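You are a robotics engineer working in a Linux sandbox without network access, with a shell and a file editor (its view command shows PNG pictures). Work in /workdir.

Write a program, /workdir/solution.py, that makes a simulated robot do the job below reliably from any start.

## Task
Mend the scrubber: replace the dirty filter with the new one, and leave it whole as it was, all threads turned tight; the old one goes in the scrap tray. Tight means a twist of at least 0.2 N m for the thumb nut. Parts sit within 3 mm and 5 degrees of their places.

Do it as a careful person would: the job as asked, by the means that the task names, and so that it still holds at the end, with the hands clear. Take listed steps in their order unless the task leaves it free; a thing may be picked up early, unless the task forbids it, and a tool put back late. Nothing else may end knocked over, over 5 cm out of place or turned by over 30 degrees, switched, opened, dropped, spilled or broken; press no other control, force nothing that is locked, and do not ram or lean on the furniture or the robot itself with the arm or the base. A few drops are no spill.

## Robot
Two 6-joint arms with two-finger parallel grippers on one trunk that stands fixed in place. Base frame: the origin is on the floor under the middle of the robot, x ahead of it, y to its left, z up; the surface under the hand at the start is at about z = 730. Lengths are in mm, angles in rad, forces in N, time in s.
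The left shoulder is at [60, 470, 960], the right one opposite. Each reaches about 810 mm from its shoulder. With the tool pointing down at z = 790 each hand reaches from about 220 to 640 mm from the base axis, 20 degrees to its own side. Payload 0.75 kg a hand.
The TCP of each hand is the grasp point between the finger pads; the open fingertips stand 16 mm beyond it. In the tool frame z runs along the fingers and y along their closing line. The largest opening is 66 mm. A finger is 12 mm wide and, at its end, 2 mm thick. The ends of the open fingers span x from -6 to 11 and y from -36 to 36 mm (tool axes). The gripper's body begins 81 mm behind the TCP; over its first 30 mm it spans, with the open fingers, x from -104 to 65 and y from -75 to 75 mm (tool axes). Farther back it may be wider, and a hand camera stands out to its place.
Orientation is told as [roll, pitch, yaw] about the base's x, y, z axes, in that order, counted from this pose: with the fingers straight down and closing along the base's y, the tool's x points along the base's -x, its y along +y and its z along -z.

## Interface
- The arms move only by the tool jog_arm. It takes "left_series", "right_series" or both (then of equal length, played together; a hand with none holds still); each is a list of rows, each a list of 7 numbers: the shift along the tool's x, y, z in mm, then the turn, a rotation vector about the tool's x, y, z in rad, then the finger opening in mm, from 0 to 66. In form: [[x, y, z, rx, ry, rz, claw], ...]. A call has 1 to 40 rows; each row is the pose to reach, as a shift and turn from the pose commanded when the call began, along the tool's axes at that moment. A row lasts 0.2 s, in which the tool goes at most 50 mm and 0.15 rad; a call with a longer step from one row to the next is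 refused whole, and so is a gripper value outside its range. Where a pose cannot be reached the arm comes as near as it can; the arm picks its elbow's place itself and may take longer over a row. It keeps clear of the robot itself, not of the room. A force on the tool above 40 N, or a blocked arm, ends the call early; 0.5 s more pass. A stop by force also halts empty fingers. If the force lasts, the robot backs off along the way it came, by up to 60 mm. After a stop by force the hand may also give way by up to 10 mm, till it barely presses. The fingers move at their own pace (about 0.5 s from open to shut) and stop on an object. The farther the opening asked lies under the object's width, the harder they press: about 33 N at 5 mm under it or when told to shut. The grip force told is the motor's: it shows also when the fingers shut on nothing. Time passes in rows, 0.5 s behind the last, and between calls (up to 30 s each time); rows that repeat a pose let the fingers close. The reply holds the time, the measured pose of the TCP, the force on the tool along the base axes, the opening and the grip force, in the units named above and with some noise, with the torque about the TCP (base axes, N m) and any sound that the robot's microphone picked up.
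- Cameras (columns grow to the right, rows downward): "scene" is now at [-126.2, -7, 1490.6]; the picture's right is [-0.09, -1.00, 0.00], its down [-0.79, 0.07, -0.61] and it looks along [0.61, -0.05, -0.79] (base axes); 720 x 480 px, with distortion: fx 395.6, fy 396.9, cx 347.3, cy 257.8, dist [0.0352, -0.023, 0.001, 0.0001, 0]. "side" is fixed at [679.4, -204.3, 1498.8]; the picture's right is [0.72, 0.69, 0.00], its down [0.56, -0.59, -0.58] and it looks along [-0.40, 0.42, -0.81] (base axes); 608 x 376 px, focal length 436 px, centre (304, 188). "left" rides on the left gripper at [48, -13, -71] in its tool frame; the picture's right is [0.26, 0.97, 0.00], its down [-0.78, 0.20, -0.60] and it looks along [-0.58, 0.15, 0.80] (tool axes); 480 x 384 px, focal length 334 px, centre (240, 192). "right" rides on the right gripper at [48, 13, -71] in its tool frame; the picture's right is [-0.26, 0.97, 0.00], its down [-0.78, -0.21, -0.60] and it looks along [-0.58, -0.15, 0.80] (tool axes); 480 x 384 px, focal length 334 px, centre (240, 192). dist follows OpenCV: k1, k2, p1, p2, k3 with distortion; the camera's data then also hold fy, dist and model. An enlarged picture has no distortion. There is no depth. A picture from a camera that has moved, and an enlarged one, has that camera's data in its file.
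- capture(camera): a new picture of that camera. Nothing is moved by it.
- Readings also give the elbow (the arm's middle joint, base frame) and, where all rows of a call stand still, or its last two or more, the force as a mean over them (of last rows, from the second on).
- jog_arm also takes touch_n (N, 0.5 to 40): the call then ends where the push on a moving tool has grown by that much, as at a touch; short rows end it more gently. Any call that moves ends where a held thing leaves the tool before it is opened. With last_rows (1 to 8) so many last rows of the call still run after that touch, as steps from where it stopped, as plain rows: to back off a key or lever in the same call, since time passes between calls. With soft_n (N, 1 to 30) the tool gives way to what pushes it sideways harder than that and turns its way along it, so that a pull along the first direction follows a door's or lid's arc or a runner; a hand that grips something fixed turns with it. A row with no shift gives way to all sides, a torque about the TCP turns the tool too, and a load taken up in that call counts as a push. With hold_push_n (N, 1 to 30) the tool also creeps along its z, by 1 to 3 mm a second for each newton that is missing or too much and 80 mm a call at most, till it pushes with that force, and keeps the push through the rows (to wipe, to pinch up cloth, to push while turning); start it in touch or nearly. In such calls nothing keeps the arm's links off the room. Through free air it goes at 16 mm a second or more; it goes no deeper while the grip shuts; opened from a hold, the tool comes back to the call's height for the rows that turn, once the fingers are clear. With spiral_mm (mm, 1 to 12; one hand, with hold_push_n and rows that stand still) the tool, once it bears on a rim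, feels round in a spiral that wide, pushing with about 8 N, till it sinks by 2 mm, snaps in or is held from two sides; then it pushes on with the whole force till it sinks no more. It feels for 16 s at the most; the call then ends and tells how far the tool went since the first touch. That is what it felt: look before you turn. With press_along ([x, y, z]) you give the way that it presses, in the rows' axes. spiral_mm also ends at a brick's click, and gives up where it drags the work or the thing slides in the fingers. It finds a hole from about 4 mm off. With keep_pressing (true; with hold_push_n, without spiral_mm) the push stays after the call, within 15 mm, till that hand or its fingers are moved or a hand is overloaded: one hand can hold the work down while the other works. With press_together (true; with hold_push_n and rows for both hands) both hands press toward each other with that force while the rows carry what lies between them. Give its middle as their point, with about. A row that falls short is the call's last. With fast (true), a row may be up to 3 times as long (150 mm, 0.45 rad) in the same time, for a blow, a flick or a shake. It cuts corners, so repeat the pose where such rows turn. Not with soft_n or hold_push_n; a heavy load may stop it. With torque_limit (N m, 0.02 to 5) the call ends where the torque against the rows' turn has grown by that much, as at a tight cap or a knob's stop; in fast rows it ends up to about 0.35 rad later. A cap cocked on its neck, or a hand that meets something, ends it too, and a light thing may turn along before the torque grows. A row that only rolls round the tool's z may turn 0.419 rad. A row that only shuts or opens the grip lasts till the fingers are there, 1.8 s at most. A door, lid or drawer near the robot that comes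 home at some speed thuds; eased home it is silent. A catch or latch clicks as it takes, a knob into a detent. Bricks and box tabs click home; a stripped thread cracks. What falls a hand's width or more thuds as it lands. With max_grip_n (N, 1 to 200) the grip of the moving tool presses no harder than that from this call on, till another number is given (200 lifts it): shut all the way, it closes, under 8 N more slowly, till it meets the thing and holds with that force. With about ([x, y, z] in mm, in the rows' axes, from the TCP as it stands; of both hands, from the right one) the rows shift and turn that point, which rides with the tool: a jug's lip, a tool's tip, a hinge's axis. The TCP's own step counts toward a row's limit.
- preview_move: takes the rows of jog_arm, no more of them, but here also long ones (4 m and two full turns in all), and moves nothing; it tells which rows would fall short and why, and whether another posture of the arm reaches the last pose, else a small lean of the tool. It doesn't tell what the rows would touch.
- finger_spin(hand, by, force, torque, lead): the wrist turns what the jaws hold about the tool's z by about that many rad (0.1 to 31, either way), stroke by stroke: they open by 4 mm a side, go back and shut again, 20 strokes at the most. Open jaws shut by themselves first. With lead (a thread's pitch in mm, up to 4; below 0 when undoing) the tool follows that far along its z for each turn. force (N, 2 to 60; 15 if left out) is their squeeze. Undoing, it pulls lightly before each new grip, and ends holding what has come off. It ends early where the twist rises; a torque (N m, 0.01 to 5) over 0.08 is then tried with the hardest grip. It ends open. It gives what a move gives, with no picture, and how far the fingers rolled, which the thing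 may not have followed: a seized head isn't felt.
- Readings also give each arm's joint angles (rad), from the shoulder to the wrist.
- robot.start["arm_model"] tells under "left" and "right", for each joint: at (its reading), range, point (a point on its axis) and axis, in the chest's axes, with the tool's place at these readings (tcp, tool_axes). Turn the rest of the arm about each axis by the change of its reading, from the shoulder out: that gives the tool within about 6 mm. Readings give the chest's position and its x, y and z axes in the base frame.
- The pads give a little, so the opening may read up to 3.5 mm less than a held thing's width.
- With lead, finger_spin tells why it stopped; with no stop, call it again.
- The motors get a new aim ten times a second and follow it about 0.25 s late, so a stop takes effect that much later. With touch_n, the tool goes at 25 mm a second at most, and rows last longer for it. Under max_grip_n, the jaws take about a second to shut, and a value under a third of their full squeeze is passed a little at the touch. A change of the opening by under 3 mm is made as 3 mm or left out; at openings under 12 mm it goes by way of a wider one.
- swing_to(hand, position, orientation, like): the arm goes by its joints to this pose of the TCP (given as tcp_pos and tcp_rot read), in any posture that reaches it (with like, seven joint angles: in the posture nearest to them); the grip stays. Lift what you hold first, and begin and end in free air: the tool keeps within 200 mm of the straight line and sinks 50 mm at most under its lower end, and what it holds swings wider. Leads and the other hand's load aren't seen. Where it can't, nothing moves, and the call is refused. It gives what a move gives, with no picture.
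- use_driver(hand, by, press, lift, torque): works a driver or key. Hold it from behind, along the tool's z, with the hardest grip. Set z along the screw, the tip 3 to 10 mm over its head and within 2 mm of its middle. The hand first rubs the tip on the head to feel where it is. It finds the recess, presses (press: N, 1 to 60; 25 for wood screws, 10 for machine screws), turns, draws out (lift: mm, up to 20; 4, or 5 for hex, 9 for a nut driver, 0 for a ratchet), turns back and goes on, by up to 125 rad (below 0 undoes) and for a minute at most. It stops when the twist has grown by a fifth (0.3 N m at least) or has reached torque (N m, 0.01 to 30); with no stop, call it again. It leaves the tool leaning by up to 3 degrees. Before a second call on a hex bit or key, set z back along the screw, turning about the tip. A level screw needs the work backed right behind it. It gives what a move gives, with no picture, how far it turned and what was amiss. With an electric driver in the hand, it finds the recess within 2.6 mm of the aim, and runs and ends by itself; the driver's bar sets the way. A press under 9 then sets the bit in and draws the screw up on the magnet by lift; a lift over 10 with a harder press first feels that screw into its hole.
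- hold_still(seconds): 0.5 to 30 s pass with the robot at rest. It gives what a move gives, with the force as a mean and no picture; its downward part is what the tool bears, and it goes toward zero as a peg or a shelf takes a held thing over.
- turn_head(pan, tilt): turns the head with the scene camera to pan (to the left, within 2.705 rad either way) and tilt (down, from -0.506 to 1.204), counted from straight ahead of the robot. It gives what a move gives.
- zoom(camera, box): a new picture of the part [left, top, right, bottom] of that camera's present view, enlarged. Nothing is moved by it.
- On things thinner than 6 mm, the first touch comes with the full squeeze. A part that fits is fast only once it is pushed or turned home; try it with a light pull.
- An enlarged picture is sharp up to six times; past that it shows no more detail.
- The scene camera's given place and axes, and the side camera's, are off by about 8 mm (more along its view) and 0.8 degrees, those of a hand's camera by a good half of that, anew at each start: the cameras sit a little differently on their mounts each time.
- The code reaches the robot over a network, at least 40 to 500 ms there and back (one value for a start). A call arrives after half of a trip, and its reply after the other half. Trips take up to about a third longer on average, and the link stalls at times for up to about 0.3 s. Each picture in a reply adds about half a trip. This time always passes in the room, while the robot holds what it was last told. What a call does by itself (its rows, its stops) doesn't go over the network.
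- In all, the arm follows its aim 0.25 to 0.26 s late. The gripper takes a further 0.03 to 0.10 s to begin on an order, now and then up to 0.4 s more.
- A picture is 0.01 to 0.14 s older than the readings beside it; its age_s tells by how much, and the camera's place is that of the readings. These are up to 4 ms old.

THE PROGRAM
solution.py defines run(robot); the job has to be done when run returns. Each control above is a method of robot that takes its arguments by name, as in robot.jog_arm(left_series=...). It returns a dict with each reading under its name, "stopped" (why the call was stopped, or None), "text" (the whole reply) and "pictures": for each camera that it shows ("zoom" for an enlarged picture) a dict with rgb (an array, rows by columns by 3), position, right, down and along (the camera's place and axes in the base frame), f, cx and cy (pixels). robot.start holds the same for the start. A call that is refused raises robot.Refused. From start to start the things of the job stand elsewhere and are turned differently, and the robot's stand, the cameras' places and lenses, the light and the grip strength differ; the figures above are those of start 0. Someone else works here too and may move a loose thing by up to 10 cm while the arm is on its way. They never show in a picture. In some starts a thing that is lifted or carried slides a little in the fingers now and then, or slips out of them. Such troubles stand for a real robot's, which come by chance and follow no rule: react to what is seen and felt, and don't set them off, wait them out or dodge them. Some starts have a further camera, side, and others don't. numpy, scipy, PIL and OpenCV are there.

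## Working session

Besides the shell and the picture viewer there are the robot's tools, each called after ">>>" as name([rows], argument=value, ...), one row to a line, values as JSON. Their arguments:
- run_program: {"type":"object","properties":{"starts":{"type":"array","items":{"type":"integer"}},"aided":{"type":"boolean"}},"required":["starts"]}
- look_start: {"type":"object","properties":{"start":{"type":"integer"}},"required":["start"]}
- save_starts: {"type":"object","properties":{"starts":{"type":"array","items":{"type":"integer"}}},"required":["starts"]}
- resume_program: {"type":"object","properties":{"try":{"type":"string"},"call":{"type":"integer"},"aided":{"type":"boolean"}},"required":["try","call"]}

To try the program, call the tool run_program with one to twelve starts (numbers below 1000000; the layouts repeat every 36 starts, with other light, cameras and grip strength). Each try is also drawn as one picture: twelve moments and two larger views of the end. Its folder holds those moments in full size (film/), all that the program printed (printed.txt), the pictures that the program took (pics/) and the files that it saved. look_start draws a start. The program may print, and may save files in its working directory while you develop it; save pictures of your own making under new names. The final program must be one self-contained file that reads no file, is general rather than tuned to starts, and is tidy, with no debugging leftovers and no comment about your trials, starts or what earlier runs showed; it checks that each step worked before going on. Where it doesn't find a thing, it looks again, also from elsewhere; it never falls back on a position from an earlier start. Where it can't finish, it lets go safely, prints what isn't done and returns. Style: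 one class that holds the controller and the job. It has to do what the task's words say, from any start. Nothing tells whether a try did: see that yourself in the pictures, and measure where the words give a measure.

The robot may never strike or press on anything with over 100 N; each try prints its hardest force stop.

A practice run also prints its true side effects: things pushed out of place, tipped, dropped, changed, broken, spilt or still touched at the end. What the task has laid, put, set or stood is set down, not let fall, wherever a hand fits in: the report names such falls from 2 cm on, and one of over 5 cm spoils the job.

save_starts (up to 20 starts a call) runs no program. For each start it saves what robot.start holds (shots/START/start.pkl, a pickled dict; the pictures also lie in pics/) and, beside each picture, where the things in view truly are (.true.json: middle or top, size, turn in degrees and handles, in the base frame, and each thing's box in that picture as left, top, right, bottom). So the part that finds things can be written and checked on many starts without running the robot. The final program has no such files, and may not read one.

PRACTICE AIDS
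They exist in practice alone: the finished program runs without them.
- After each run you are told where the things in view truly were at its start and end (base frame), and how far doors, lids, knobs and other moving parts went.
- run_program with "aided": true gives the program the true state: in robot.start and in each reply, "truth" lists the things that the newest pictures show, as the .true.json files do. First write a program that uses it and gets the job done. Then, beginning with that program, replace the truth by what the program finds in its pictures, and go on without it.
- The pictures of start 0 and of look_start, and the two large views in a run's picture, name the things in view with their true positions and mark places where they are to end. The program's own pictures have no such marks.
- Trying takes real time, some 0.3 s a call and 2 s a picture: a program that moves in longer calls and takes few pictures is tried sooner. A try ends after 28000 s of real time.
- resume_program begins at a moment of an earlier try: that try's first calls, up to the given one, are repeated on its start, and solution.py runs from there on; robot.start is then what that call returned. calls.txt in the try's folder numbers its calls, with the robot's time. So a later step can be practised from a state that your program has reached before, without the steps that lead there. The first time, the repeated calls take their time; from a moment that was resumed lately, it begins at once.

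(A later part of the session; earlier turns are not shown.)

```bash
cd /workdir/dev; cat job.py
```

```text
    # Room for the hands

    def room(self, points, skip):
        """How far these points keep from the robot, the leaflet, what is beside the board and all things but one."""
        local = apply(inv(self.scrubber.pose), points)
        x, y, z = local.T
        gaps = [np.maximum(points[:, 0] - TRUNK, points[:, 2] - 866), 0.8 * (148 + 0.72 * z - y),
                np.maximum(285 - abs(x), z - 77), np.maximum(beyond(local, *BRACKETS), z - 8)]
        for thing in self.things:
            if thing is not skip and thing.pose is not None and not thing.lost:
                local = apply(inv(thing.pose), points)
                for *rim, _, top in self.shape_of(thing)['solids']:
                    aside = abs(beyond(local, *rim) + 1.5) - 1.5 if thing is self.tray else beyond(local, *rim)
                    gaps.append(np.maximum(aside, 2.5 * (local[:, 2] - top)))
        return np.min(gaps)

    def opening(self, thing):
        return min(thing.width + 15, WIDE)

    def hold_for(self, thing, lean=0.0, along=0.0):
        """The tool's pose, in the thing's frame, that grips it."""
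        tips = shift(along, 0, thing.height - thing.depth) @ hanging(0) @ frame(turn([0, lean, 0]))
        return tips @ shift(0 if thing.round else -3, 0, -TIP)

    def plan_grasp(self, thing):
        """Chooses the arm, the lean and the hold for a loose thing, and turns its noted pose to face that hand.

        The scrubber's own layers keep their way round where they can.
        """
        turns = [level(yaw) for yaw in np.arange(0, 6.2, np.pi / 4 if thing.round else np.pi)]
        hand, plans = hand_points(self.opening(thing)), []
        for lean in (0, 0.15, -0.15, 0.3, -0.3, 0.45, 0.6):
            for arm in self.arms:
                poses = [thing.pose @ turned for turned in turns]
                if thing not in (self.fan, self.cartridge):
                    poses.sort(key=lambda pose: abs(self.posture(arm, pose @ self.hold_for(thing, lean))[5]))
                for pose in poses:
                    for along in (CENTRED,) if thing.round else (0, -14, 14):
                        hold = self.hold_for(thing, lean, along)
                        cost = self.shortfall(arm, pose @ hold) + 3 * max(4 - self.room(apply(pose @ hold, hand), thing), 0)
                        if cost == 0:
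                            thing.pose = pose
                            return arm, lean, hold
                        plans.append((cost + 10 * abs(lean), pose, (arm, lean, hold)))
        _, thing.pose, plan = min(plans, key=lambda entry: entry[0])
        return plan

    def free_place(self, arm, blocked):
        """A free place on the board for the hand's load, as near to its wish as can be, that the left hand reaches."""
        thing, points = arm.load, grid(180, 195, 7.5).reshape(-1, 3)
        hand, places = apply(inv(arm.held), hand_points(self.opening(thing))), []
        for point in sorted(points[points[:, 1] < 60], key=lambda point: np.linalg.norm(point[:2] - thing.wish)):
            for yaw in (0.5, 1, 0, -0.5):
                place = self.scrubber.pose @ level(yaw * np.pi, point)
                body = apply(place, skin(thing))
                if (np.linalg.norm(place[:2, 3] - self.left.points[0, :2]) > 580 or body[:, 0].min() < TRUNK + 29
                        or apply(inv(self.scrubber.pose), body)[:, 1].min() < -215
                        or any(np.linalg.norm((place - other)[:2, 3]) < 60 for other in blocked)
                        or self.in_tray(place, -20)):
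                    continue
                cost = 3 * max(16 - self.room(body, thing), 0)
                if cost < 30:
                    cost += 3 * max(10 - self.room(apply(place, hand), thing), 0)
                if cost < 30:
                    places.append((cost + self.shortfall(arm, place @ inv(arm.held)), place))
                    if places[-1][0] == 0:
                        return place
        if not places:
            raise RuntimeError(f'there is no room for the {thing.name}')
        return min(places, key=lambda entry: entry[0])[1]

    def in_tray(self, pose, margin):
        return self.tray.pose is not None and beyond((inv(self.tray.pose) @ pose)[:3, 3], *self.tray.face) < -margin

    # Taking and leaving

    def expect(self, done, otherwise):
        if not done:
            raise InterruptedError(otherwise)

    def open_for(self, arm, thing):
        arm.gap = arm.opening = self.opening(thing)

    def close_on(self, arm, thing, pose):
        """Grips the thing that stands at this pose and takes it as the hand's load."""
        self.expect(abs(self.grip(arm, 0) + 1 - thing.width) < 4, f'the fingers did not close on the {thing.name}')
        arm.load, arm.held, thing.pose = thing, inv(self.tool(arm)) @ pose, None

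    def load_pose(self, arm):
        return self.tool(arm) @ arm.held

    def pick(self, thing):
        """Takes a loose thing with the hand that suits it best."""
        arm, lean, hold = self.plan_grasp(thing)
        self.rest(self.right if arm is self.left else self.left)
        self.open_for(arm, thing)
        self.travel(arm, shift(z=65) @ thing.pose @ shift(x=60 * lean - 30) @ hold)
        self.expect(self.look(arm, thing, FAR), f'the {thing.name} is no longer where it was')
        self.settle(arm, shift(z=26) @ thing.pose @ hold, 2, 4, 0.03)
        self.expect(self.look(arm, thing, NEAR), f'the {thing.name} is no longer where it was')
        self.settle(arm, shift(z=22) @ thing.pose @ hold, 2, 6, 0.03)
        self.move(arm, shift(z=1) @ thing.pose @ hold, pace=4, touch_n=25)
        self.expect(self.settle(arm, thing.pose @ hold, 1 if thing.round else 1.6, 2.2, 0.03, 0.03),
                    f'the fingers did not come round the {thing.name}')
        self.close_on(arm, thing, thing.pose)
        self.move(arm, shift(z=15) @ self.tool(arm), pace=5)
        self.check_hold(arm)
        return arm

    def set_down(self, arm, place):
        """Lowers the load onto a place and lets go; tells whether the way down was free."""
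        goal = place @ inv(arm.held)
        self.travel(arm, shift(z=34) @ goal)
        self.check_hold(arm)
        goal = place @ inv(arm.held)
        self.settle(arm, shift(z=30) @ goal, 3, 6, 0.04)
        for depth in (6, 12):
            self.lower(arm, shift(z=-depth) @ goal)
            if (self.load_pose(arm) - place)[2, 3] < depth / 2:
                self.let_go(arm)
                return True
        self.move(arm, shift(z=50) @ goal, pace=8)
        return False

    def let_go(self, arm):
        self.bear(arm, 0.5)
        self.open_for(arm, self.release(arm))
        self.grip(arm, arm.gap)
        self.move(arm, shift(z=34) @ self.tool(arm), pace=7)

    def set_aside(self, arm):
        """Sets the load down on a free place of the board."""
        thing, blocked = arm.load, []
        for _ in range(4):
            self.glance(self.tray, *[self.new] * (self.new is not thing and self.new not in self.layers))
            place = self.free_place(arm, blocked)
            if self.set_down(arm, place):
                self.expect(self.look(arm, thing, NEAR), f'the {thing.name} is not where it was set down')
                return
            blocked.append(place)
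        raise RuntimeError(f'the {thing.name} could not be set down')

    def scrap(self, arm):
        """Lays the load in the middle of the scrap tray."""
        thing = arm.load
        self.glance(self.tray)
        if self.tray.lost or self.tray.pose is None:
            self.search(self.tray)
        places = [self.tray.pose @ level(yaw, (0, 0, 4)) for yaw in (0, np.pi)]
        place = min(places, key=lambda place: self.shortfall(arm, place @ inv(arm.held)) + abs(self.posture(arm, place @ inv(arm.held))[5]))
        if not self.set_down(arm, place):
            self.tray.lost = True
            raise InterruptedError('something is in the way in the scrap tray')
        self.expect(self.look(arm, thing, NEAR), f'the {thing.name} is not where it was set down')
        if not self.look(arm, self.tray, FAR):
            self.search(self.tray)
        self.expect(self.in_tray(thing.pose, 25) and tilt_of(thing.pose) < 0.1, f'the {thing.name} does not lie in the scrap tray')

    # The layers

    def reseat(self, pose):
        """Lifts the scrubber, which has ridden up on its brackets, by its base and sets it back, one corner first."""
        arm, hold = self.left, hanging(0, (-22, 0, 22 + TIP))
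        self.open_for(arm, self.fan)
        self.travel(arm, pose @ shift(z=100) @ hold)
        self.settle(arm, pose @ shift(z=70) @ hold, 1.5, 4)
        self.move(arm, pose @ shift(z=2) @ hold, pace=5, touch_n=25)
        self.settle(arm, pose @ hold, 1.5, 3)
        if abs(self.grip(arm, 0) + 1 - self.fan.width) < 4:
            hold[:3, 3] = (inv(pose) @ self.tool(arm))[:3, 3] * (1, 0, 1)

            def tipped(gap, z):
                return self.scrubber.pose @ frame(turn([0.095, -0.07, 0]), (gap, gap, z + 7.5)) @ hold

            self.lift(arm, self.tool(arm)[2, 3] + 14)
            self.settle(arm, tipped(4, 12), 1.2, 3)
            self.dab(arm, tipped(4, 0), 4, 0.008)
            self.move(arm, tipped(-4, -4), pace=1.5, pressing=True)
        self.bear(arm, 0.3)
        self.grip(arm, arm.opening)
        self.move(arm, shift(z=100) @ self.tool(arm), pace=6)

    def take_off(self, part):
        """Draws the top layer off the studs."""
        arm, hold = self.left, self.hold_for(part)
        self.rest(self.right)
        self.open_for(arm, part)
        tips = STUD_TOP - self.stack_top(self.layers)
        self.travel(arm, self.on_stack(z=tips + 36 - part.height) @ hold)
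        self.sight(arm)
        self.settle(arm, self.on_stack(z=20 - part.height) @ hold, 1.5, 4, 0.02)
        if not self.sight(arm):
            self.expect(not self.sight_again(), 'the scrubber has shifted')
            raise RuntimeError('the scrubber does not look as it should')
        self.settle(arm, self.on_stack(z=-part.height) @ hold, 1.0, 2)
        self.close_on(arm, part, self.on_stack(z=-part.height))
        self.layers.pop()
        self.check_hold(arm)
        self.draw_off(arm)
        self.check_hold(arm)
        return arm

    def height_on_studs(self, arm):
        return (inv(self.on_stack()) @ self.load_pose(arm))[2, 3]

    def draw_off(self, arm):
        """Lifts the layer in the hand along the studs until it is over their tips."""
        for _ in range(10):
            height = self.height_on_studs(arm)
            if height > STUD_TOP - self.stack_top(self.layers) + 6:
                return
            self.move(arm, self.on_stack(z=height + 14) @ inv(arm.held), pace=3)
        raise InterruptedError(f'the {arm.load.name} does not come off the studs')

    def sits_well(self, arm):
        """Whether the left hand holds its load straight and deep enough to fit it."""
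        thing = arm.load
        off = self.hold_for(thing) @ arm.held
        return arm is self.left and tilt_of(off) < 0.1 and thing.depth + off[2, 3] > 2.5 and (not thing.round or abs(off[0, 3]) < 4)

    def put_on(self, arm):
        """Finds the studs with the layer in the hand, slides it down them and leaves it on the stack."""
        part, tips = arm.load, STUD_TOP - self.stack_top(self.layers)

        def goal(z, aside=0j):
            return self.on_stack(z=z) @ shift(aside.real, aside.imag) @ inv(arm.held)

        self.travel(arm, goal(tips + 22))
        for aside in self.stud_shift + DABS:
            self.expect(self.check_hold(arm) and self.sits_well(arm), f'the {part.name} has slid in the fingers')
            self.dab(arm, goal(tips, aside), 12, 0.006)
            if self.height_on_studs(arm) < tips - 4:
                break
            self.lift(arm, goal(tips + 8)[2, 3])
        else:
            self.set_aside(arm)
            self.sight_again()
            raise InterruptedError(f'the {part.name} did not find the studs')
        entered = inv(self.on_stack()) @ self.load_pose(arm)
        aside = entered[0, 3] + 1j * entered[1, 3]
        for _ in range(6):
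            if self.height_on_studs(arm) > 1.5:
                self.lower(arm, goal(max(self.height_on_studs(arm) - 22, -8), aside))
        self.check_hold(arm)
        if self.height_on_studs(arm) > 3:
            self.draw_off(arm)
            raise InterruptedError(f'the {part.name} sticks on the studs')
        self.stud_shift = (self.stud_shift + aside) / 3
        self.let_go(arm)
        self.layers.append(part)
        if not (self.sight(arm) or self.sight_again()):
            self.layers.pop().lost = True
            raise InterruptedError(f'the {part.name} does not sit on the stack')
        part.pose = None

    # The nuts

    def over_nut(self, x, rise, reading, along=0.0):
        """The left tool's pose that grips a nut on a stud while the last joint has this reading."""
        pose = self.on_stack(x, rise) @ self.hold_for(self.nuts[0])
        return pose @ level(self.posture(self.left, pose)[5] - reading) @ shift(x=-along)

    def reach_nut(self, nut, reading):
        """Brings the open left hand over a nut that is on its stud."""
        arm = self.left
        self.rest(self.right)
        self.open_for(arm, nut)
        self.travel(arm, self.over_nut(nut.stud, nut.rise + 32, reading))
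        self.sight(arm)
        self.settle(arm, self.over_nut(nut.stud, nut.rise + 14, reading), 2, 4)
        if not self.sight(arm):
            self.expect(not self.sight_again(), 'the scrubber has shifted')
            raise RuntimeError('the scrubber does not look as it should')
        if self.nut_rise(nut) is None:
            nut.pose, nut.stud, nut.lost = self.on_stack(nut.stud), None, True
            raise InterruptedError(f'the {nut.name} is not on its stud')

    def grip_nut(self, nut, force, along):
        """Comes down round the nut and grips it above the fan, so far from the pads' edge that it can't be squeezed out."""
        arm = self.left
        for _ in range(6):
            self.bear(arm, 0.6)
            self.expect(self.settle(arm, self.over_nut(nut.stud, max(nut.rise - 1, 0.3), arm.q[5], along), 1.1, 2.5, 0.1),
                        f'the hand did not come round the {nut.name}')
            self.bear(arm, 0.5)
            closed = abs(self.grip(arm, 0, force) + 0.5 - nut.width) < 3
            x, _, height = (inv(self.tool(arm)) @ self.on_stack(nut.stud))[:3, 3] - (along, 0, TIP)
            if closed and (nut.rise == THREAD or abs(x) < 1.8 and 2 < height < nut.rise + 9.5):
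                return
            self.expect(closed or height > nut.rise + 9.5, f'the fingers did not close on the {nut.name}')
            self.grip(arm, self.opening(nut))
        raise InterruptedError(f'the {nut.name} does not come to the middle of the pads')

    def twirl(self, nut, to):
        """Turns the gripped nut until the last joint has this reading, and keeps count of its turns."""
        arm, start = self.left, self.left.q[5]
        try:
            self.roll(arm, to)
        finally:
            nut.rise = np.clip(nut.rise + (arm.q[5] - start) * PITCH / (2 * np.pi), 0, THREAD)

    def stroke(self, nut, rise):
        """Turns a loose nut toward this height, as far as the wrist goes, with a light grip that does not rock the scrubber."""
        self.grip_nut(nut, LIGHT, CENTRED)
        self.twirl(nut, np.clip(self.left.q[5] + (rise - nut.rise) * 2 * np.pi / PITCH, -STROKE, STROKE))

    def turn_back(self, nut, reading):
        """Opens, turns back well clear of the fan, and tells how high the nut is seen to stand."""
        arm = self.left
        if (arm.aim - arm.q)[1] > 0.9 * PLAY[1]:
            self.bear(arm, 0.5)
        self.grip(arm, self.opening(nut))
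        self.lift(arm, self.over_nut(nut.stud, nut.rise + 7, reading)[2, 3])
        self.roll(arm, reading)
        rise = self.nut_rise(nut)
        self.expect(rise is not None, f'the {nut.name} is not seen on its stud')
        nut.rise = np.clip(np.clip(nut.rise, rise - 1.8, rise + 1.8), 0, THREAD)
        return rise

    def loosen(self, nut):
        self.grip_nut(nut, 200, DEEP)
        self.bear(self.left, 1.5)
        self.twirl(nut, 0.9 - STROKE)
        if self.read(self.left, 'moment')[2] < -0.16:
            nut.rise = 0.0

    def unscrew(self, nut):
        """Turns a nut off its stud and keeps it in the hand; the fingers stay shut after a stroke that may have freed it."""
        self.reach_nut(nut, -STROKE)
        for _ in range(20):
            if nut.rise < 0.1:
                self.loosen(nut)
            elif nut.rise < THREAD - 0.5:
                self.stroke(nut, THREAD - 0.35)
            else:
                self.stroke(nut, THREAD + 1)
                if self.lift_off(nut):
                    return self.left
            self.turn_back(nut, -STROKE)
        raise InterruptedError(f'the {nut.name} does not come off')

    def lift_off(self, nut):
        """Lifts the gripped nut from its stud, and puts it back if the scrubber comes along; tells whether it came alone."""
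        arm, x = self.left, nut.stud
        self.expect(abs(self.grip(arm, 0) + 1 - nut.width) < 4, f'the fingers lost the {nut.name}')
        tool = self.tool(arm)
        arm.load, arm.held, nut.stud = nut, inv(tool) @ level(yaw_of(tool), self.on_stack(x, THREAD)[:3, 3]), None
        self.lift(arm, tool[2, 3] + 9)
        picture = self.snap(arm)
        self.check_hold(arm, picture)
        share, pose = self.stance(arm, picture)
        risen, along = (self.tool(arm) - tool)[2, 3], apply(inv(self.scrubber.pose) @ pose, (x, 0, STUD_TOP))[2] - STUD_TOP
        if risen > 5 and (share < 0.35 or along < risen / 2):
            return True
        self.lift(arm, tool[2, 3] - 1, -1)
        arm.load, nut.stud, nut.rise = None, x, THREAD - 0.4
        return False

    def start_nut(self, arm, x):
        """Sets the nut in the hand on a stud; a first touch beside the hole tells how deep the nut sits in the fingers."""
        nut, tip = arm.load, STUD_TOP - self.stack_top(self.layers)

        def goal(z, aside=0j):
            tool = self.over_nut(x, z, STROKE)
            return shift(*(self.on_stack(x, z) - tool @ arm.held)[:3, 3]) @ tool @ shift(aside.real, aside.imag)

        def measure(depth_doubt):
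            picture = self.snap(arm)
            self.expect(self.check_hold(arm, picture, depth_doubt) and self.sits_well(arm), f'the {nut.name} has slid in the fingers')
            self.sight(arm, picture)

        self.travel(arm, goal(35))
        measure(2)
        self.settle(arm, goal(tip + 12), 2, 4)
        measure(2)
        self.dab(arm, goal(tip, 4j), 10, 0.1)
        measure(2)
        self.expect(abs(self.height_on_studs(arm) - tip) < 4, f'the {nut.name} did not meet its stud')
        eye = self.tool(arm) @ self.mount(arm)
        arm.held = inv(self.tool(arm)) @ at_height(nut, self.load_pose(arm), eye, self.on_stack(z=tip)[2, 3])
        for aside in np.r_[0, 0, 0.7 * DABS[:7]]:
            self.lift(arm, self.tool(arm)[2, 3] + 8)
            self.dab(arm, goal(tip, aside), 10, 0.1)
            measure(0.03)
            *off, rise = (inv(self.on_stack(x)) @ self.load_pose(arm))[:3, 3]
            if tip - 4.5 < rise < tip - 1.5 and np.hypot(*off) < 2.5:
                arm.load, nut.stud, nut.rise = None, x, THREAD
                self.bear(arm, 1.5)
                self.twirl(nut, STROKE - 1.5)
                self.turn_back(nut, STROKE)
                return
        raise InterruptedError(f'the {nut.name} did not find its stud')

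    def wrench(self, nut):
        """Turns a nut on with the full grip until the fingers slip a little; tells the twist that was reached."""
        arm, twists = self.left, [0, 0]
        self.grip_nut(nut, 200, DEEP)
        self.bear(arm, 1.5)
        gap, height, end = self.read(arm, 'finger_gap'), self.tool(arm)[2, 3], arm.q[5] - 1.8
        while arm.q[5] > end and self.read(arm, 'finger_gap') > gap - 0.7 and self.tool(arm)[2, 3] < height + 3:
            self.play_rows(arm, [level(0.06 if max(twists) > FIRM else 0.2)] * 3)
            arm.aim[5] = arm.q[5]
            twists.append(self.read(arm, 'moment')[2])
            if max(twists[:-1]) <= FIRM < twists[-1]:
                end = arm.q[5] - 0.33
        return np.convolve(twists, np.ones(3) / 3).max()

    def screw_down(self, nut):
        """Runs a started nut down to just over the fan, since a light grip would slip off there, and turns it tight twice over."""
        arm, twists = self.left, [0]
        for _ in range(22):
            if nut.rise > 0.15:
                self.stroke(nut, 0.08)
                self.turn_back(nut, STROKE)
                continue
            twist, nut.rise = self.wrench(nut), 0.0
            rise = self.turn_back(nut, STROKE)
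            if twist < FIRM:
                continue
            if rise > 2.5:
                self.set_aside(self.unscrew(nut))
                raise InterruptedError(f'the {nut.name} bound on its thread')
            twists, nut.rise = sorted(twists + [twist]), 0.0
            if twists[-2] > TIGHT or len(twists) > 4 and twists[-1] > TIGHT:
                self.move(arm, shift(z=30) @ self.tool(arm), pace=7)
                return
        raise RuntimeError(f'the {nut.name} could not be turned tight')

    # The job

    def take(self, thing):
        """The arm that holds the thing, after taking it from wherever it is."""
        for arm in self.arms:
            if arm.load is thing:
                return arm
        if thing.lost or thing.pose is None and not thing.stud and thing not in self.layers:
            self.search(thing)
        if thing.stud:
            return self.unscrew(thing)
        return self.take_off(thing) if thing in self.layers else self.pick(thing)

    def take_to_fit(self, thing):
        """Gets the thing straight into the left hand, by way of the board where that needs a new grip."""
        for _ in range(4):
            arm = self.take(thing)
            if self.sits_well(arm):
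                return arm
            self.set_aside(arm)
        raise InterruptedError(f'the {thing.name} does not sit well in the hand')

    def fasten(self, nut, x):
        if nut.stud:
            self.reach_nut(nut, STROKE)
        else:
            self.start_nut(self.take_to_fit(nut), x)
        self.screw_down(nut)

    def prepare(self):
        for arm in self.arms:
            self.rest(arm)
        self.find_scrubber()
        self.tune_cameras()

    def finish(self):
        for thing in (self.old, self.tray):
            self.view(self.left, self.old.pose, 130)
            if not self.look(self.left, thing, FAR):
                self.search(thing)
        if not self.in_tray(self.old.pose, 25):
            self.scrap(self.take(self.old))
        if not self.sight_again():
            raise RuntimeError('the scrubber does not look whole')
        for arm in self.arms:
            self.rest(arm)

    def steps(self):
        left, right = self.nuts
        return [('find the scrubber', self.prepare),
                ('take off the left nut', lambda: self.set_aside(self.take(left))),
                ('take off the right nut', lambda: self.set_aside(self.take(right))),
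                ('take off the fan', lambda: self.set_aside(self.take(self.fan))),
                ('take off the cartridge', lambda: self.set_aside(self.take(self.cartridge))),
                ('lay the dirty filter in the scrap tray', lambda: self.scrap(self.take(self.old))),
                ('fit the new filter', lambda: self.put_on(self.take_to_fit(self.new))),
                ('fit the cartridge', lambda: self.put_on(self.take_to_fit(self.cartridge))),
                ('fit the fan', lambda: self.put_on(self.take_to_fit(self.fan))),
                ('tighten the left nut', lambda: self.fasten(left, -STUD)),
                ('tighten the right nut', lambda: self.fasten(right, STUD)),
                ('check the work', self.finish)]

    def back_off(self):
        """Lifts the hands off the work; those without a load first let go of what they grip."""
        for arm in self.arms:
            if self.tool(arm)[2, 3] < self.state[26] + 135:
                if not arm.load and self.read(arm, 'finger_gap') > 20:
                    self.grip(arm, arm.opening)
                self.move(arm, shift(z=40) @ self.tool(arm), pace=4)

    def attempt(self, step):
        for tries in range(8):
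            try:
                if tries:
                    self.back_off()
                    if self.scrubber.pose is not None and not self.left.load and any(nut.stud for nut in self.nuts):
                        self.expect(self.sight_again(), 'the scrubber is not seen on its seat')
                return step()
            except InterruptedError as trouble:
                print(f'Trying again: {trouble}.')
        raise RuntimeError('it went wrong too often')

    def give_up(self):
        """Sets down what the hands hold and takes them out of the way."""
        for action in (self.back_off, lambda: [self.set_aside(arm) for arm in self.arms if arm.load],
                       lambda: [self.rest(arm) for arm in self.arms]):
            try:
                action()
            except (InterruptedError, RuntimeError, self.robot.Refused) as trouble:
                print(f'While letting go: {trouble}.')

    def run(self):
        steps = self.steps()
        for index, (_, step) in enumerate(steps):
            try:
                self.attempt(step)
            except (RuntimeError, self.robot.Refused) as trouble:
                self.give_up()
                print(f'Stopped because {trouble}. Not done: {"; ".join(name for name, _ in steps[index:])}.')
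                return
        print('The scrubber has its new filter, both nuts are tight and the dirty filter lies in the scrap tray.')
```

```bash
cd /workdir/dev; cat see.py cat.py
```

```text
from types import SimpleNamespace

import cv2
import numpy as np
from scipy.optimize import lsq_linear
from scipy.spatial.transform import Rotation


def turn(vector):
    return Rotation.from_rotvec(vector).as_matrix()


def turn_of(matrix):
    return Rotation.from_matrix(matrix).as_rotvec()


def frame(rotation=np.eye(3), position=(0, 0, 0)):
    pose = np.eye(4)
    pose[:3, :3], pose[:3, 3] = rotation, position
    return pose


def apply(pose, points):
    return np.asarray(points) @ pose[:3, :3].T + pose[:3, 3]


inv = np.linalg.inv


def level(yaw, position=(0, 0, 0)):
    return frame(turn([0, 0, yaw]), position)


def shift(x=0.0, y=0.0, z=0.0):
    return frame(position=(x, y, z))


def hanging(yaw, position=(0, 0, 0)):
    """A pose of the tool with the fingers straight down."""
    return frame(turn([0, 0, yaw]) @ np.diag([-1.0, 1.0, -1.0]), position)


def yaw_of(pose):
    return np.arctan2(-pose[0, 1], pose[1, 1])


def tilt_of(pose):
    return np.arccos(np.clip(pose[2, 2], -1, 1))


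def wrapped(angle, period=2 * np.pi):
    return (angle + period / 2) % period - period / 2


def misfit(goal, pose):
    """The shift and the turn that lead from the pose to the goal."""
    return np.r_[goal[:3, 3] - pose[:3, 3], turn_of(goal[:3, :3] @ pose[:3, :3].T)]


def nudged(pose, step):
    return frame(turn(step[3:]) @ pose[:3, :3], pose[:3, 3] + step[:3])


def camera_of(picture):
    axes = np.array([picture['right'], picture['down'], picture['along']]).T
    return frame(Rotation.from_matrix(axes).as_matrix(), picture['position'])


def pixels(picture, points):
    """Pixel indices of points given in the camera's frame."""
    flat = points[..., :2] / np.maximum(points[..., 2:], 1.0)
    return flat * picture['f'] + (picture['cx'] - 0.5, picture['cy'] - 0.5)


def ring(x, a, b, r, z, step=2.0):
    """Points and tangents round a level, rounded rectangle of half sides a, b (a circle if a = b = r)."""
    rows = []
    for k in range(4):
        u, v = (b, a) if k % 2 else (a, b)
        n, m = int(2 * (v - r) / step), max(int(1.6 * r / step), 4 if r == a else 2)
        side = [(u, (v - r) * ((2 * i + 1) / n - 1), 0, 1) for i in range(n)]
        bend = [(u - r + r * np.cos(t), v - r + r * np.sin(t), -np.sin(t), np.cos(t))
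                for t in (np.arange(m) + 0.5) * np.pi / 2 / m]
        rows += [((px + 1j * py) * 1j ** k + x, (tx + 1j * ty) * 1j ** k) for px, py, tx, ty in side + bend]
    p, t = np.array(rows).T
    return np.c_[p.real, p.imag, np.full(len(p), z), t.real, t.imag, np.zeros(len(p))]


def hidden(solids, edges, eye):
    """Which points of the edges lie behind one of the solids as seen from the eye; level edges also where they nearly do."""
    ray, steps = eye - edges[:, :3], np.r_[0.6, 1.2, 2:30:1.5, 30:120:3]
    ray /= np.linalg.norm(ray, axis=1)[:, None]
    q = edges[:, None, :3] + steps[:, None] * ray[:, None]
    out, margin = np.zeros(len(edges), bool), np.minimum(0.08 * steps, 1.2) * (1 - edges[:, 5:]) - 0.1
    for x, a, b, r, z0, z1 in solids:
        out |= ((beyond(q, x, a, b, r) < margin) & (q[..., 2] > z0 - 0.01) & (q[..., 2] < z1 - 0.01)).any(1)
    return out


def outline(shape, eye):
    """The edges of a shape that show from the eye: rows of a point and its tangent."""
    levels = {s[:4] + (z,) for s in shape['solids'] for z in s[4:]} | set(shape['marks'])
    parts = [ring(*level) for level in sorted(levels)]
    for x, a, b, r, z0, z1 in shape['solids']:
        rim = ring(x, a, b, r, z0, 0.25)
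        facing = (eye[0] - rim[:, 0]) * rim[:, 4] - (eye[1] - rim[:, 1]) * rim[:, 3] > 0
        for p in rim[facing != np.roll(facing, 1)]:
            parts += [[[p[0], p[1], z, 0, 0, 1]] for z in np.arange(z0 + 1, z1 - 0.5, 2)]
    edges = np.vstack(parts)
    return edges[~hidden(shape['solids'], edges, eye)]


def in_view(picture, uv, margin=3):
    """Which pixels lie in the picture and are not masked."""
    h, w = picture['rgb'].shape[:2]
    inside = (uv[..., 0] > margin) & (uv[..., 0] < w - 1 - margin) & (uv[..., 1] > margin) & (uv[..., 1] < h - 1 - margin)
    if 'mask' in picture:
        inside &= ~picture['mask'][np.clip(uv[..., 1], 0, h - 1).astype(int), np.clip(uv[..., 0], 0, w - 1).astype(int)]
    return inside


def edge_gaps(picture, pose, edges, reach):
    """How far the picture's edges lie from the drawn ones, and how that changes with the pose."""
    if 'soft' not in picture:
        picture['soft'] = cv2.GaussianBlur(picture['rgb'].astype(np.float32), (0, 0), 0.7)
    points = apply(pose, edges[:, :3])
    uv = pixels(picture, points)
    along = pixels(picture, points + 0.1 * edges[:, 3:] @ pose[:3, :3].T) - uv
    along /= np.linalg.norm(along, axis=1)[:, None] + 1e-9
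    normal = along[:, ::-1] * (1, -1)
    steps = np.arange(-reach - 1.5, reach + 1.6, 0.5)
    line = uv[:, None] + steps[:, None] * normal[:, None]
    profile = sum(cv2.remap(picture['soft'], (line + k * along[:, None]).astype(np.float32), None, cv2.INTER_LINEAR,
                            borderMode=cv2.BORDER_REPLICATE) for k in (-1.2, 0, 1.2)) / 3
    slope, steps = np.linalg.norm(profile[:, 2:] - profile[:, :-2], axis=2), steps[1:-1]
    a, b, c = slope[:, :-2], slope[:, 1:-1], slope[:, 2:]
    merit = np.sqrt(b) * np.exp(-0.5 * (steps[1:-1] / (0.8 * reach)) ** 2) * ((b >= a) & (b >= c))
    i, k = np.arange(len(uv)), merit.argmax(1)
    a, b, c = a[i, k], b[i, k], c[i, k]
    gap = steps[k + 1] + 0.25 * (a - c) / np.minimum(a - 2 * b + c, -1e-6)
    seen = in_view(picture, uv)
    weight = seen * (merit[i, k] > 0) * np.clip((b - 2.5) / 6, 0, 1)
    grad = np.c_[normal, -(normal * points[:, :2]).sum(1) / points[:, 2]] * picture['f'] / points[:, 2:]
    return np.where(weight > 0, gap, 0), weight, np.c_[grad, np.cross(points - pose[:3, 3], grad)], seen


def refine(picture, pose, edges, guess, spread, reaches=(6, 4, 3, 2, 2, 1.5)):
    """Fits a pose (camera's frame) to the picture's edges; spread holds the doubts of the guess in its own axes."""
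    axes = np.kron(np.eye(2), guess[:3, :3])
    stiff = axes / np.square(spread) @ axes.T
    for reach in reaches:
        gap, weight, slope, seen = edge_gaps(picture, pose, edges, reach)
        step, noise = np.zeros(6), max(0.45, reach / 3.5)
        for _ in range(6):
            w = weight / (1 + ((gap - slope @ step) / (1.5 * noise)) ** 2) ** 2 / (2 * noise) ** 2
            firmness = slope.T @ (slope * w[:, None])
            step = np.linalg.solve(firmness + stiff, slope.T @ (w * gap) - stiff @ misfit(pose, guess))
        pose = nudged(pose, step)
    good = weight * np.exp(-((gap - slope @ step) / 0.8) ** 2)
    return SimpleNamespace(pose=pose, share=good.sum() / max(seen.sum(), 0.3 * len(seen)), good=good, edges=edges,
                           firmness=firmness)


def edge_field(picture, blur):
    """Local edge direction as a doubled angle, nearly independent of contrast."""
    if picture.get('field') is None:
        image = cv2.GaussianBlur(np.sqrt(picture['rgb'].astype(np.float32) + 10), (0, 0), 1.0)
        g = cv2.Sobel(image, -1, 1, 0) + 1j * cv2.Sobel(image, -1, 0, 1)
        field = (g * g).sum(2) / ((abs(g) ** 2).sum(2) + 6.0)
        if 'mask' in picture:
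            field[picture['mask']] = 0
        picture['field'] = np.dstack([field.real, field.imag]).astype(np.float32)
    return cv2.GaussianBlur(picture['field'], (0, 0), blur)


def rate(picture, field, rotations, positions, edges):
    """How well the edges agree with the picture for each of many poses (camera's frame)."""
    scores, (f, cx, cy) = [], (float(picture[key]) for key in ('f', 'cx', 'cy'))
    points, tangents = edges[:, :3].T.astype(np.float32), edges[:, 3:].T.astype(np.float32)
    for i in range(0, len(positions), 4000):
        turned = rotations[i:i + 4000].astype(np.float32)
        p, t = turned @ points + positions[i:i + 4000, :, None].astype(np.float32), turned @ tangents
        x, y = p[:, 0] / p[:, 2], p[:, 1] / p[:, 2]
        dx, dy = t[:, 0] - x * t[:, 2], t[:, 1] - y * t[:, 2]
        seen = cv2.remap(field, x * f + (cx - 0.5), y * f + (cy - 0.5), cv2.INTER_LINEAR)
        scores.append(((seen[..., 0] * (dy * dy - dx * dx) - seen[..., 1] * 2 * dx * dy) / (dx * dx + dy * dy + 1e-6)).mean(1))
    return np.concatenate(scores)


def anneal(picture, pose, edges, spread, seed, count=1200):
    """Random search round a pose; spread holds the doubts along the thing's axes and about them, through its middle."""
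    rng, spread = np.random.default_rng(seed), np.array(spread, float)
    scale = picture['f'] / np.linalg.norm(pose[:3, 3])
    edges, middle = edges[::max(1, len(edges) // 130)], edges[:, :3].mean(0)
    offsets = rng.normal(size=(3 * count, 6)) * spread
    jitter = max(spread[:3].max() * scale / 2.5, 2.5)
    share = 0.4
    while True:
        rotations = pose[:3, :3] @ turn(offsets[:, 3:])
        positions = apply(pose, offsets[:, :3] + middle) - rotations @ middle
        score = rate(picture, edge_field(picture, jitter), rotations, positions, edges)
        score -= 0.006 * score.max() * np.square(offsets / spread).sum(1)
        best = np.argsort(-score)[:count // 15]
        if jitter < 1.5:
            return [frame(rotations[i], positions[i]) for i in best[:12:4]]
        kept = offsets[rng.choice(best, count)]
        offsets = kept + 0.35 * (offsets[rng.choice(best, count)] - offsets[rng.choice(best, count)]) + rng.normal(size=(count, 6)) * spread * share * 0.3
        jitter, share = jitter * 0.8, share * 0.8


def locate(picture, guess, shape, spread, enough=0.0):
    """The pose of a shape in the camera's frame, searched for round a guess, and anew while too few edges agree."""
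    def fit_from(pose, *reaches):
        return refine(picture, pose, outline(shape, inv(pose)[:3, 3]), guess, spread, *reaches)

    best = fit_from(guess)
    for seed in range(6):
        pose, doubts = (best.pose, np.minimum(spread, 5)) if seed % 2 else (guess, spread)
        starts = anneal(picture, pose, outline(shape, inv(pose)[:3, 3]), doubts, seed)
        best = max(best, *map(fit_from, starts), key=lambda fit: fit.share)
        if best.share > enough:
            break
    return fit_from(best.pose, (3, 2, 1.5))


def beyond(points, x, a, b, r):
    """How far points lie outside a rounded rectangle, seen from above (below zero inside)."""
    u, v = abs(points[..., 0] - x) - a + r, abs(points[..., 1]) - b + r
    return np.hypot(np.maximum(u, 0), np.maximum(v, 0)) + np.minimum(np.maximum(u, v), 0) - r


def grid(a, b, step):
    """Level points round the origin, out to the half sides a and b."""
    x, y = np.meshgrid(np.arange(-(a // step), a // step + 1) * step, np.arange(-(b // step), b // step + 1) * step)
    return np.dstack([x, y, 0 * x])


def likeness(tones, tone, slack):
    return np.exp(-0.5 * np.square((tones - tone) / slack).sum(-1))


def tones_on(picture, plane, half_sides):
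    """Points on a plane (camera's frame), their tones counted from that of the wood, and which of them are in view."""
    points = grid(*half_sides, 2.0)
    uv = pixels(picture, apply(plane, points)).astype(np.float32)
    soft = cv2.GaussianBlur(picture['rgb'], (0, 0), 0.6 * picture['f'] / np.linalg.norm(plane[:3, 3]))
    logs, seen = np.log(cv2.remap(soft, uv, None, cv2.INTER_LINEAR) + 12.0), in_view(picture, uv)
    tones, wood = np.dstack([logs.mean(2), logs[..., 0] - logs[..., 1], logs[..., 1] - logs[..., 2]]), np.array(WOOD)
    for _ in range(3):
        weight = likeness(tones, wood, (0.4, 0.1, 0.1)) * seen + 1e-12
        wood = (tones * weight[..., None]).sum((0, 1)) / weight.sum()
    return points, tones - wood, seen


def has_colour(picture, pose, thing):
    """Whether the top of a thing at this pose (camera's frame) shows about its own tint, or glares as brass does."""
    top = pose @ shift(z=thing.height)
    points, tones, seen = tones_on(picture, top, (130, 130))
    face = seen & (beyond(points, *thing.face) < -1.5) & (beyond(points, *thing.window) > 2)
    u, v = pixels(picture, apply(top, points[face])).astype(int).T
    return face.any() and (abs(np.median(tones[face, 2]) - thing.tone[2]) < 0.55 or thing.round and np.median(picture['rgb'][v, u, 1]) > 238)


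def coloured_spots(picture, plane, half_sides, thing, count=4):
    """Poses on a plane (camera's frame) where the picture has the colour and the pattern of the thing's top, with scores."""
    points, tones, seen = tones_on(picture, plane @ shift(z=thing.height), half_sides)
    like = likeness(tones, thing.tone, (0.4, 0.17, 0.22)) * seen
    bare = np.maximum(like, likeness(tones, 0, (0.3, 0.1, 0.1)))

    def mean_over(patch, image=like):
        return cv2.filter2D(image.astype(np.float32), -1, patch / max(patch.sum(), 1), borderType=cv2.BORDER_CONSTANT)

    yaws, scores = np.arange(1 if thing.round else 18) * np.pi / 18, []
    for yaw in yaws:
        near = apply(level(-yaw), grid(thing.face[1] * 1.4 + 10, thing.face[1] * 1.4 + 10, 2.0))
        face, window = beyond(near, *thing.face), beyond(near, *thing.window)
        ends = [(face < -1) & (window > 1) & (side * near[..., 0] >= 0) for side in (-1, 1)]
        ends = [mean_over(end) / np.maximum(mean_over(end, seen), 0.6) for end in ends]
        scores.append(np.minimum(*ends) * (1 - mean_over(window < -2, bare)) * (1 - 0.7 * mean_over((face > 2) & (face < 10))))
    best, turns, spots = np.max(scores, 0), np.argmax(scores, 0), []
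    for _ in range(count):
        at = np.unravel_index(best.argmax(), best.shape)
        spots.append((best[at], plane @ level(yaws[turns[at]], points[at])))
        best[np.linalg.norm(points - points[at], axis=2) < thing.width] = 0
    return spots


TABLE, TRUNK = 730, 183
STUD, STUD_TOP = 36, 92
PITCH, THREAD = 1.0, 6.0
BRACKETS = (0, 68, 50, 1)
WOOD = (4.6, 0.25, 0.26)
NEAR, FAR, ASKEW = (3, 3, 3, 0.02, 0.02, 0.04), (10, 10, 5, 0.03, 0.03, 0.1), (12, 12, 10, 0.25, 0.2, 0.15)
DABS = np.r_[0, 1.3 * np.exp(2j * np.pi * np.array([0, 3, 1, 4, 2, 5]) / 6), 2.6 * np.exp(2j * np.pi * np.arange(0, 30, 3) / 10)]
STROKE, LIGHT = 2.75, 10
CENTRED, DEEP = 1.1, 2.8  # where a nut is gripped along the tool's x: near the wrist's axis, or well within the pads
FIRM, TIGHT = 0.15, 0.2 + 0.045  # N m, with the friction of the last joint


def disc(r, x=0):
    return x, r, r, r


def catalogue():
    """The things of the job, each with its origin in the middle of its underside.

    An outline (x, a, b, r) is a rounded rectangle. A shape has solids (an outline between two heights) and marks (an
    outline at one height). A tone is a brightness and two tints, as logarithms and counted from the board's wood.
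    A wish is the place, counted from the scrubber, where a thing is best set aside.
    """
    def thing(name, face, window, height, tone, solids, marks, share=0.5, depth=0, wish=None):
        return SimpleNamespace(name=name, face=face, window=window, height=height, tone=tone, share=share, depth=depth,
                               shape=dict(solids=solids, marks=marks), width=2 * face[2], round=face[1] == face[2],
                               wish=wish, pose=None, lost=False, stud=None, rise=0.0)

    def slab(name, window, height, depth, tone, wish):
        marks = [(*mark, height) for mark in (window, disc(3.5, -STUD), disc(3.5, STUD))]
        return thing(name, block, window, height, tone, [(*block, 0, height)], marks, 0.5, depth, wish)

    def nut(name, wish):
        return thing(name, disc(12.5), disc(2), 13, (-0.25, 0.03, 0.76), [(*disc(12.5), 4, 13)], [(*disc(3.3), 13)], 0.3, 7.5, wish)

    block, pane, rim, orange = (0, 46, 27, 4), (0, 27, 23, 0.5), (0, 67, 51, 8), (0.04, 0.25, 0.76)
    slots = [(x, 2, 21, 0.5, 28) for x in range(-24, 25, 8)]
    return (thing('scrubber', block, disc(23), 84, orange, [(0, 56, 38, 4, 0, 4), (*block, 4, 28)], slots, 0.45),
            thing('scrap tray', rim, disc(1), 24, (-0.28, 1.0, -0.17), [(*rim, 0, 24)], [], 0.4),
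            slab('dirty filter', pane, 18, 12, (0, -0.04, 0.08), (45, -135)),
            slab('new filter', pane, 18, 12, (0.8, -0.24, -0.24), (45, -135)),
            slab('cartridge', pane, 22, 14, (0, -0.24, -0.23), (-98, -112)),
            slab('fan', disc(23), 16, 10.5, orange, (-180, -112)),
            nut('left nut', (-30, -135)), nut('right nut', (-30, -90)))


def at_height(thing, pose, eye, z):
    """The pose moved along the eye's line of sight to this height: a small thing's size tells its distance badly."""
    ray = apply(pose, (0, 0, thing.height)) - eye[:3, 3]
    return shift(*ray * (z - pose[2, 3]) / ray[2]) @ pose


def skin(thing):
    """Points round the bottom and the top of a thing."""
    return np.vstack([ring(*thing.face, z, 8.0)[:, :3] for z in (0, thing.height)])
```

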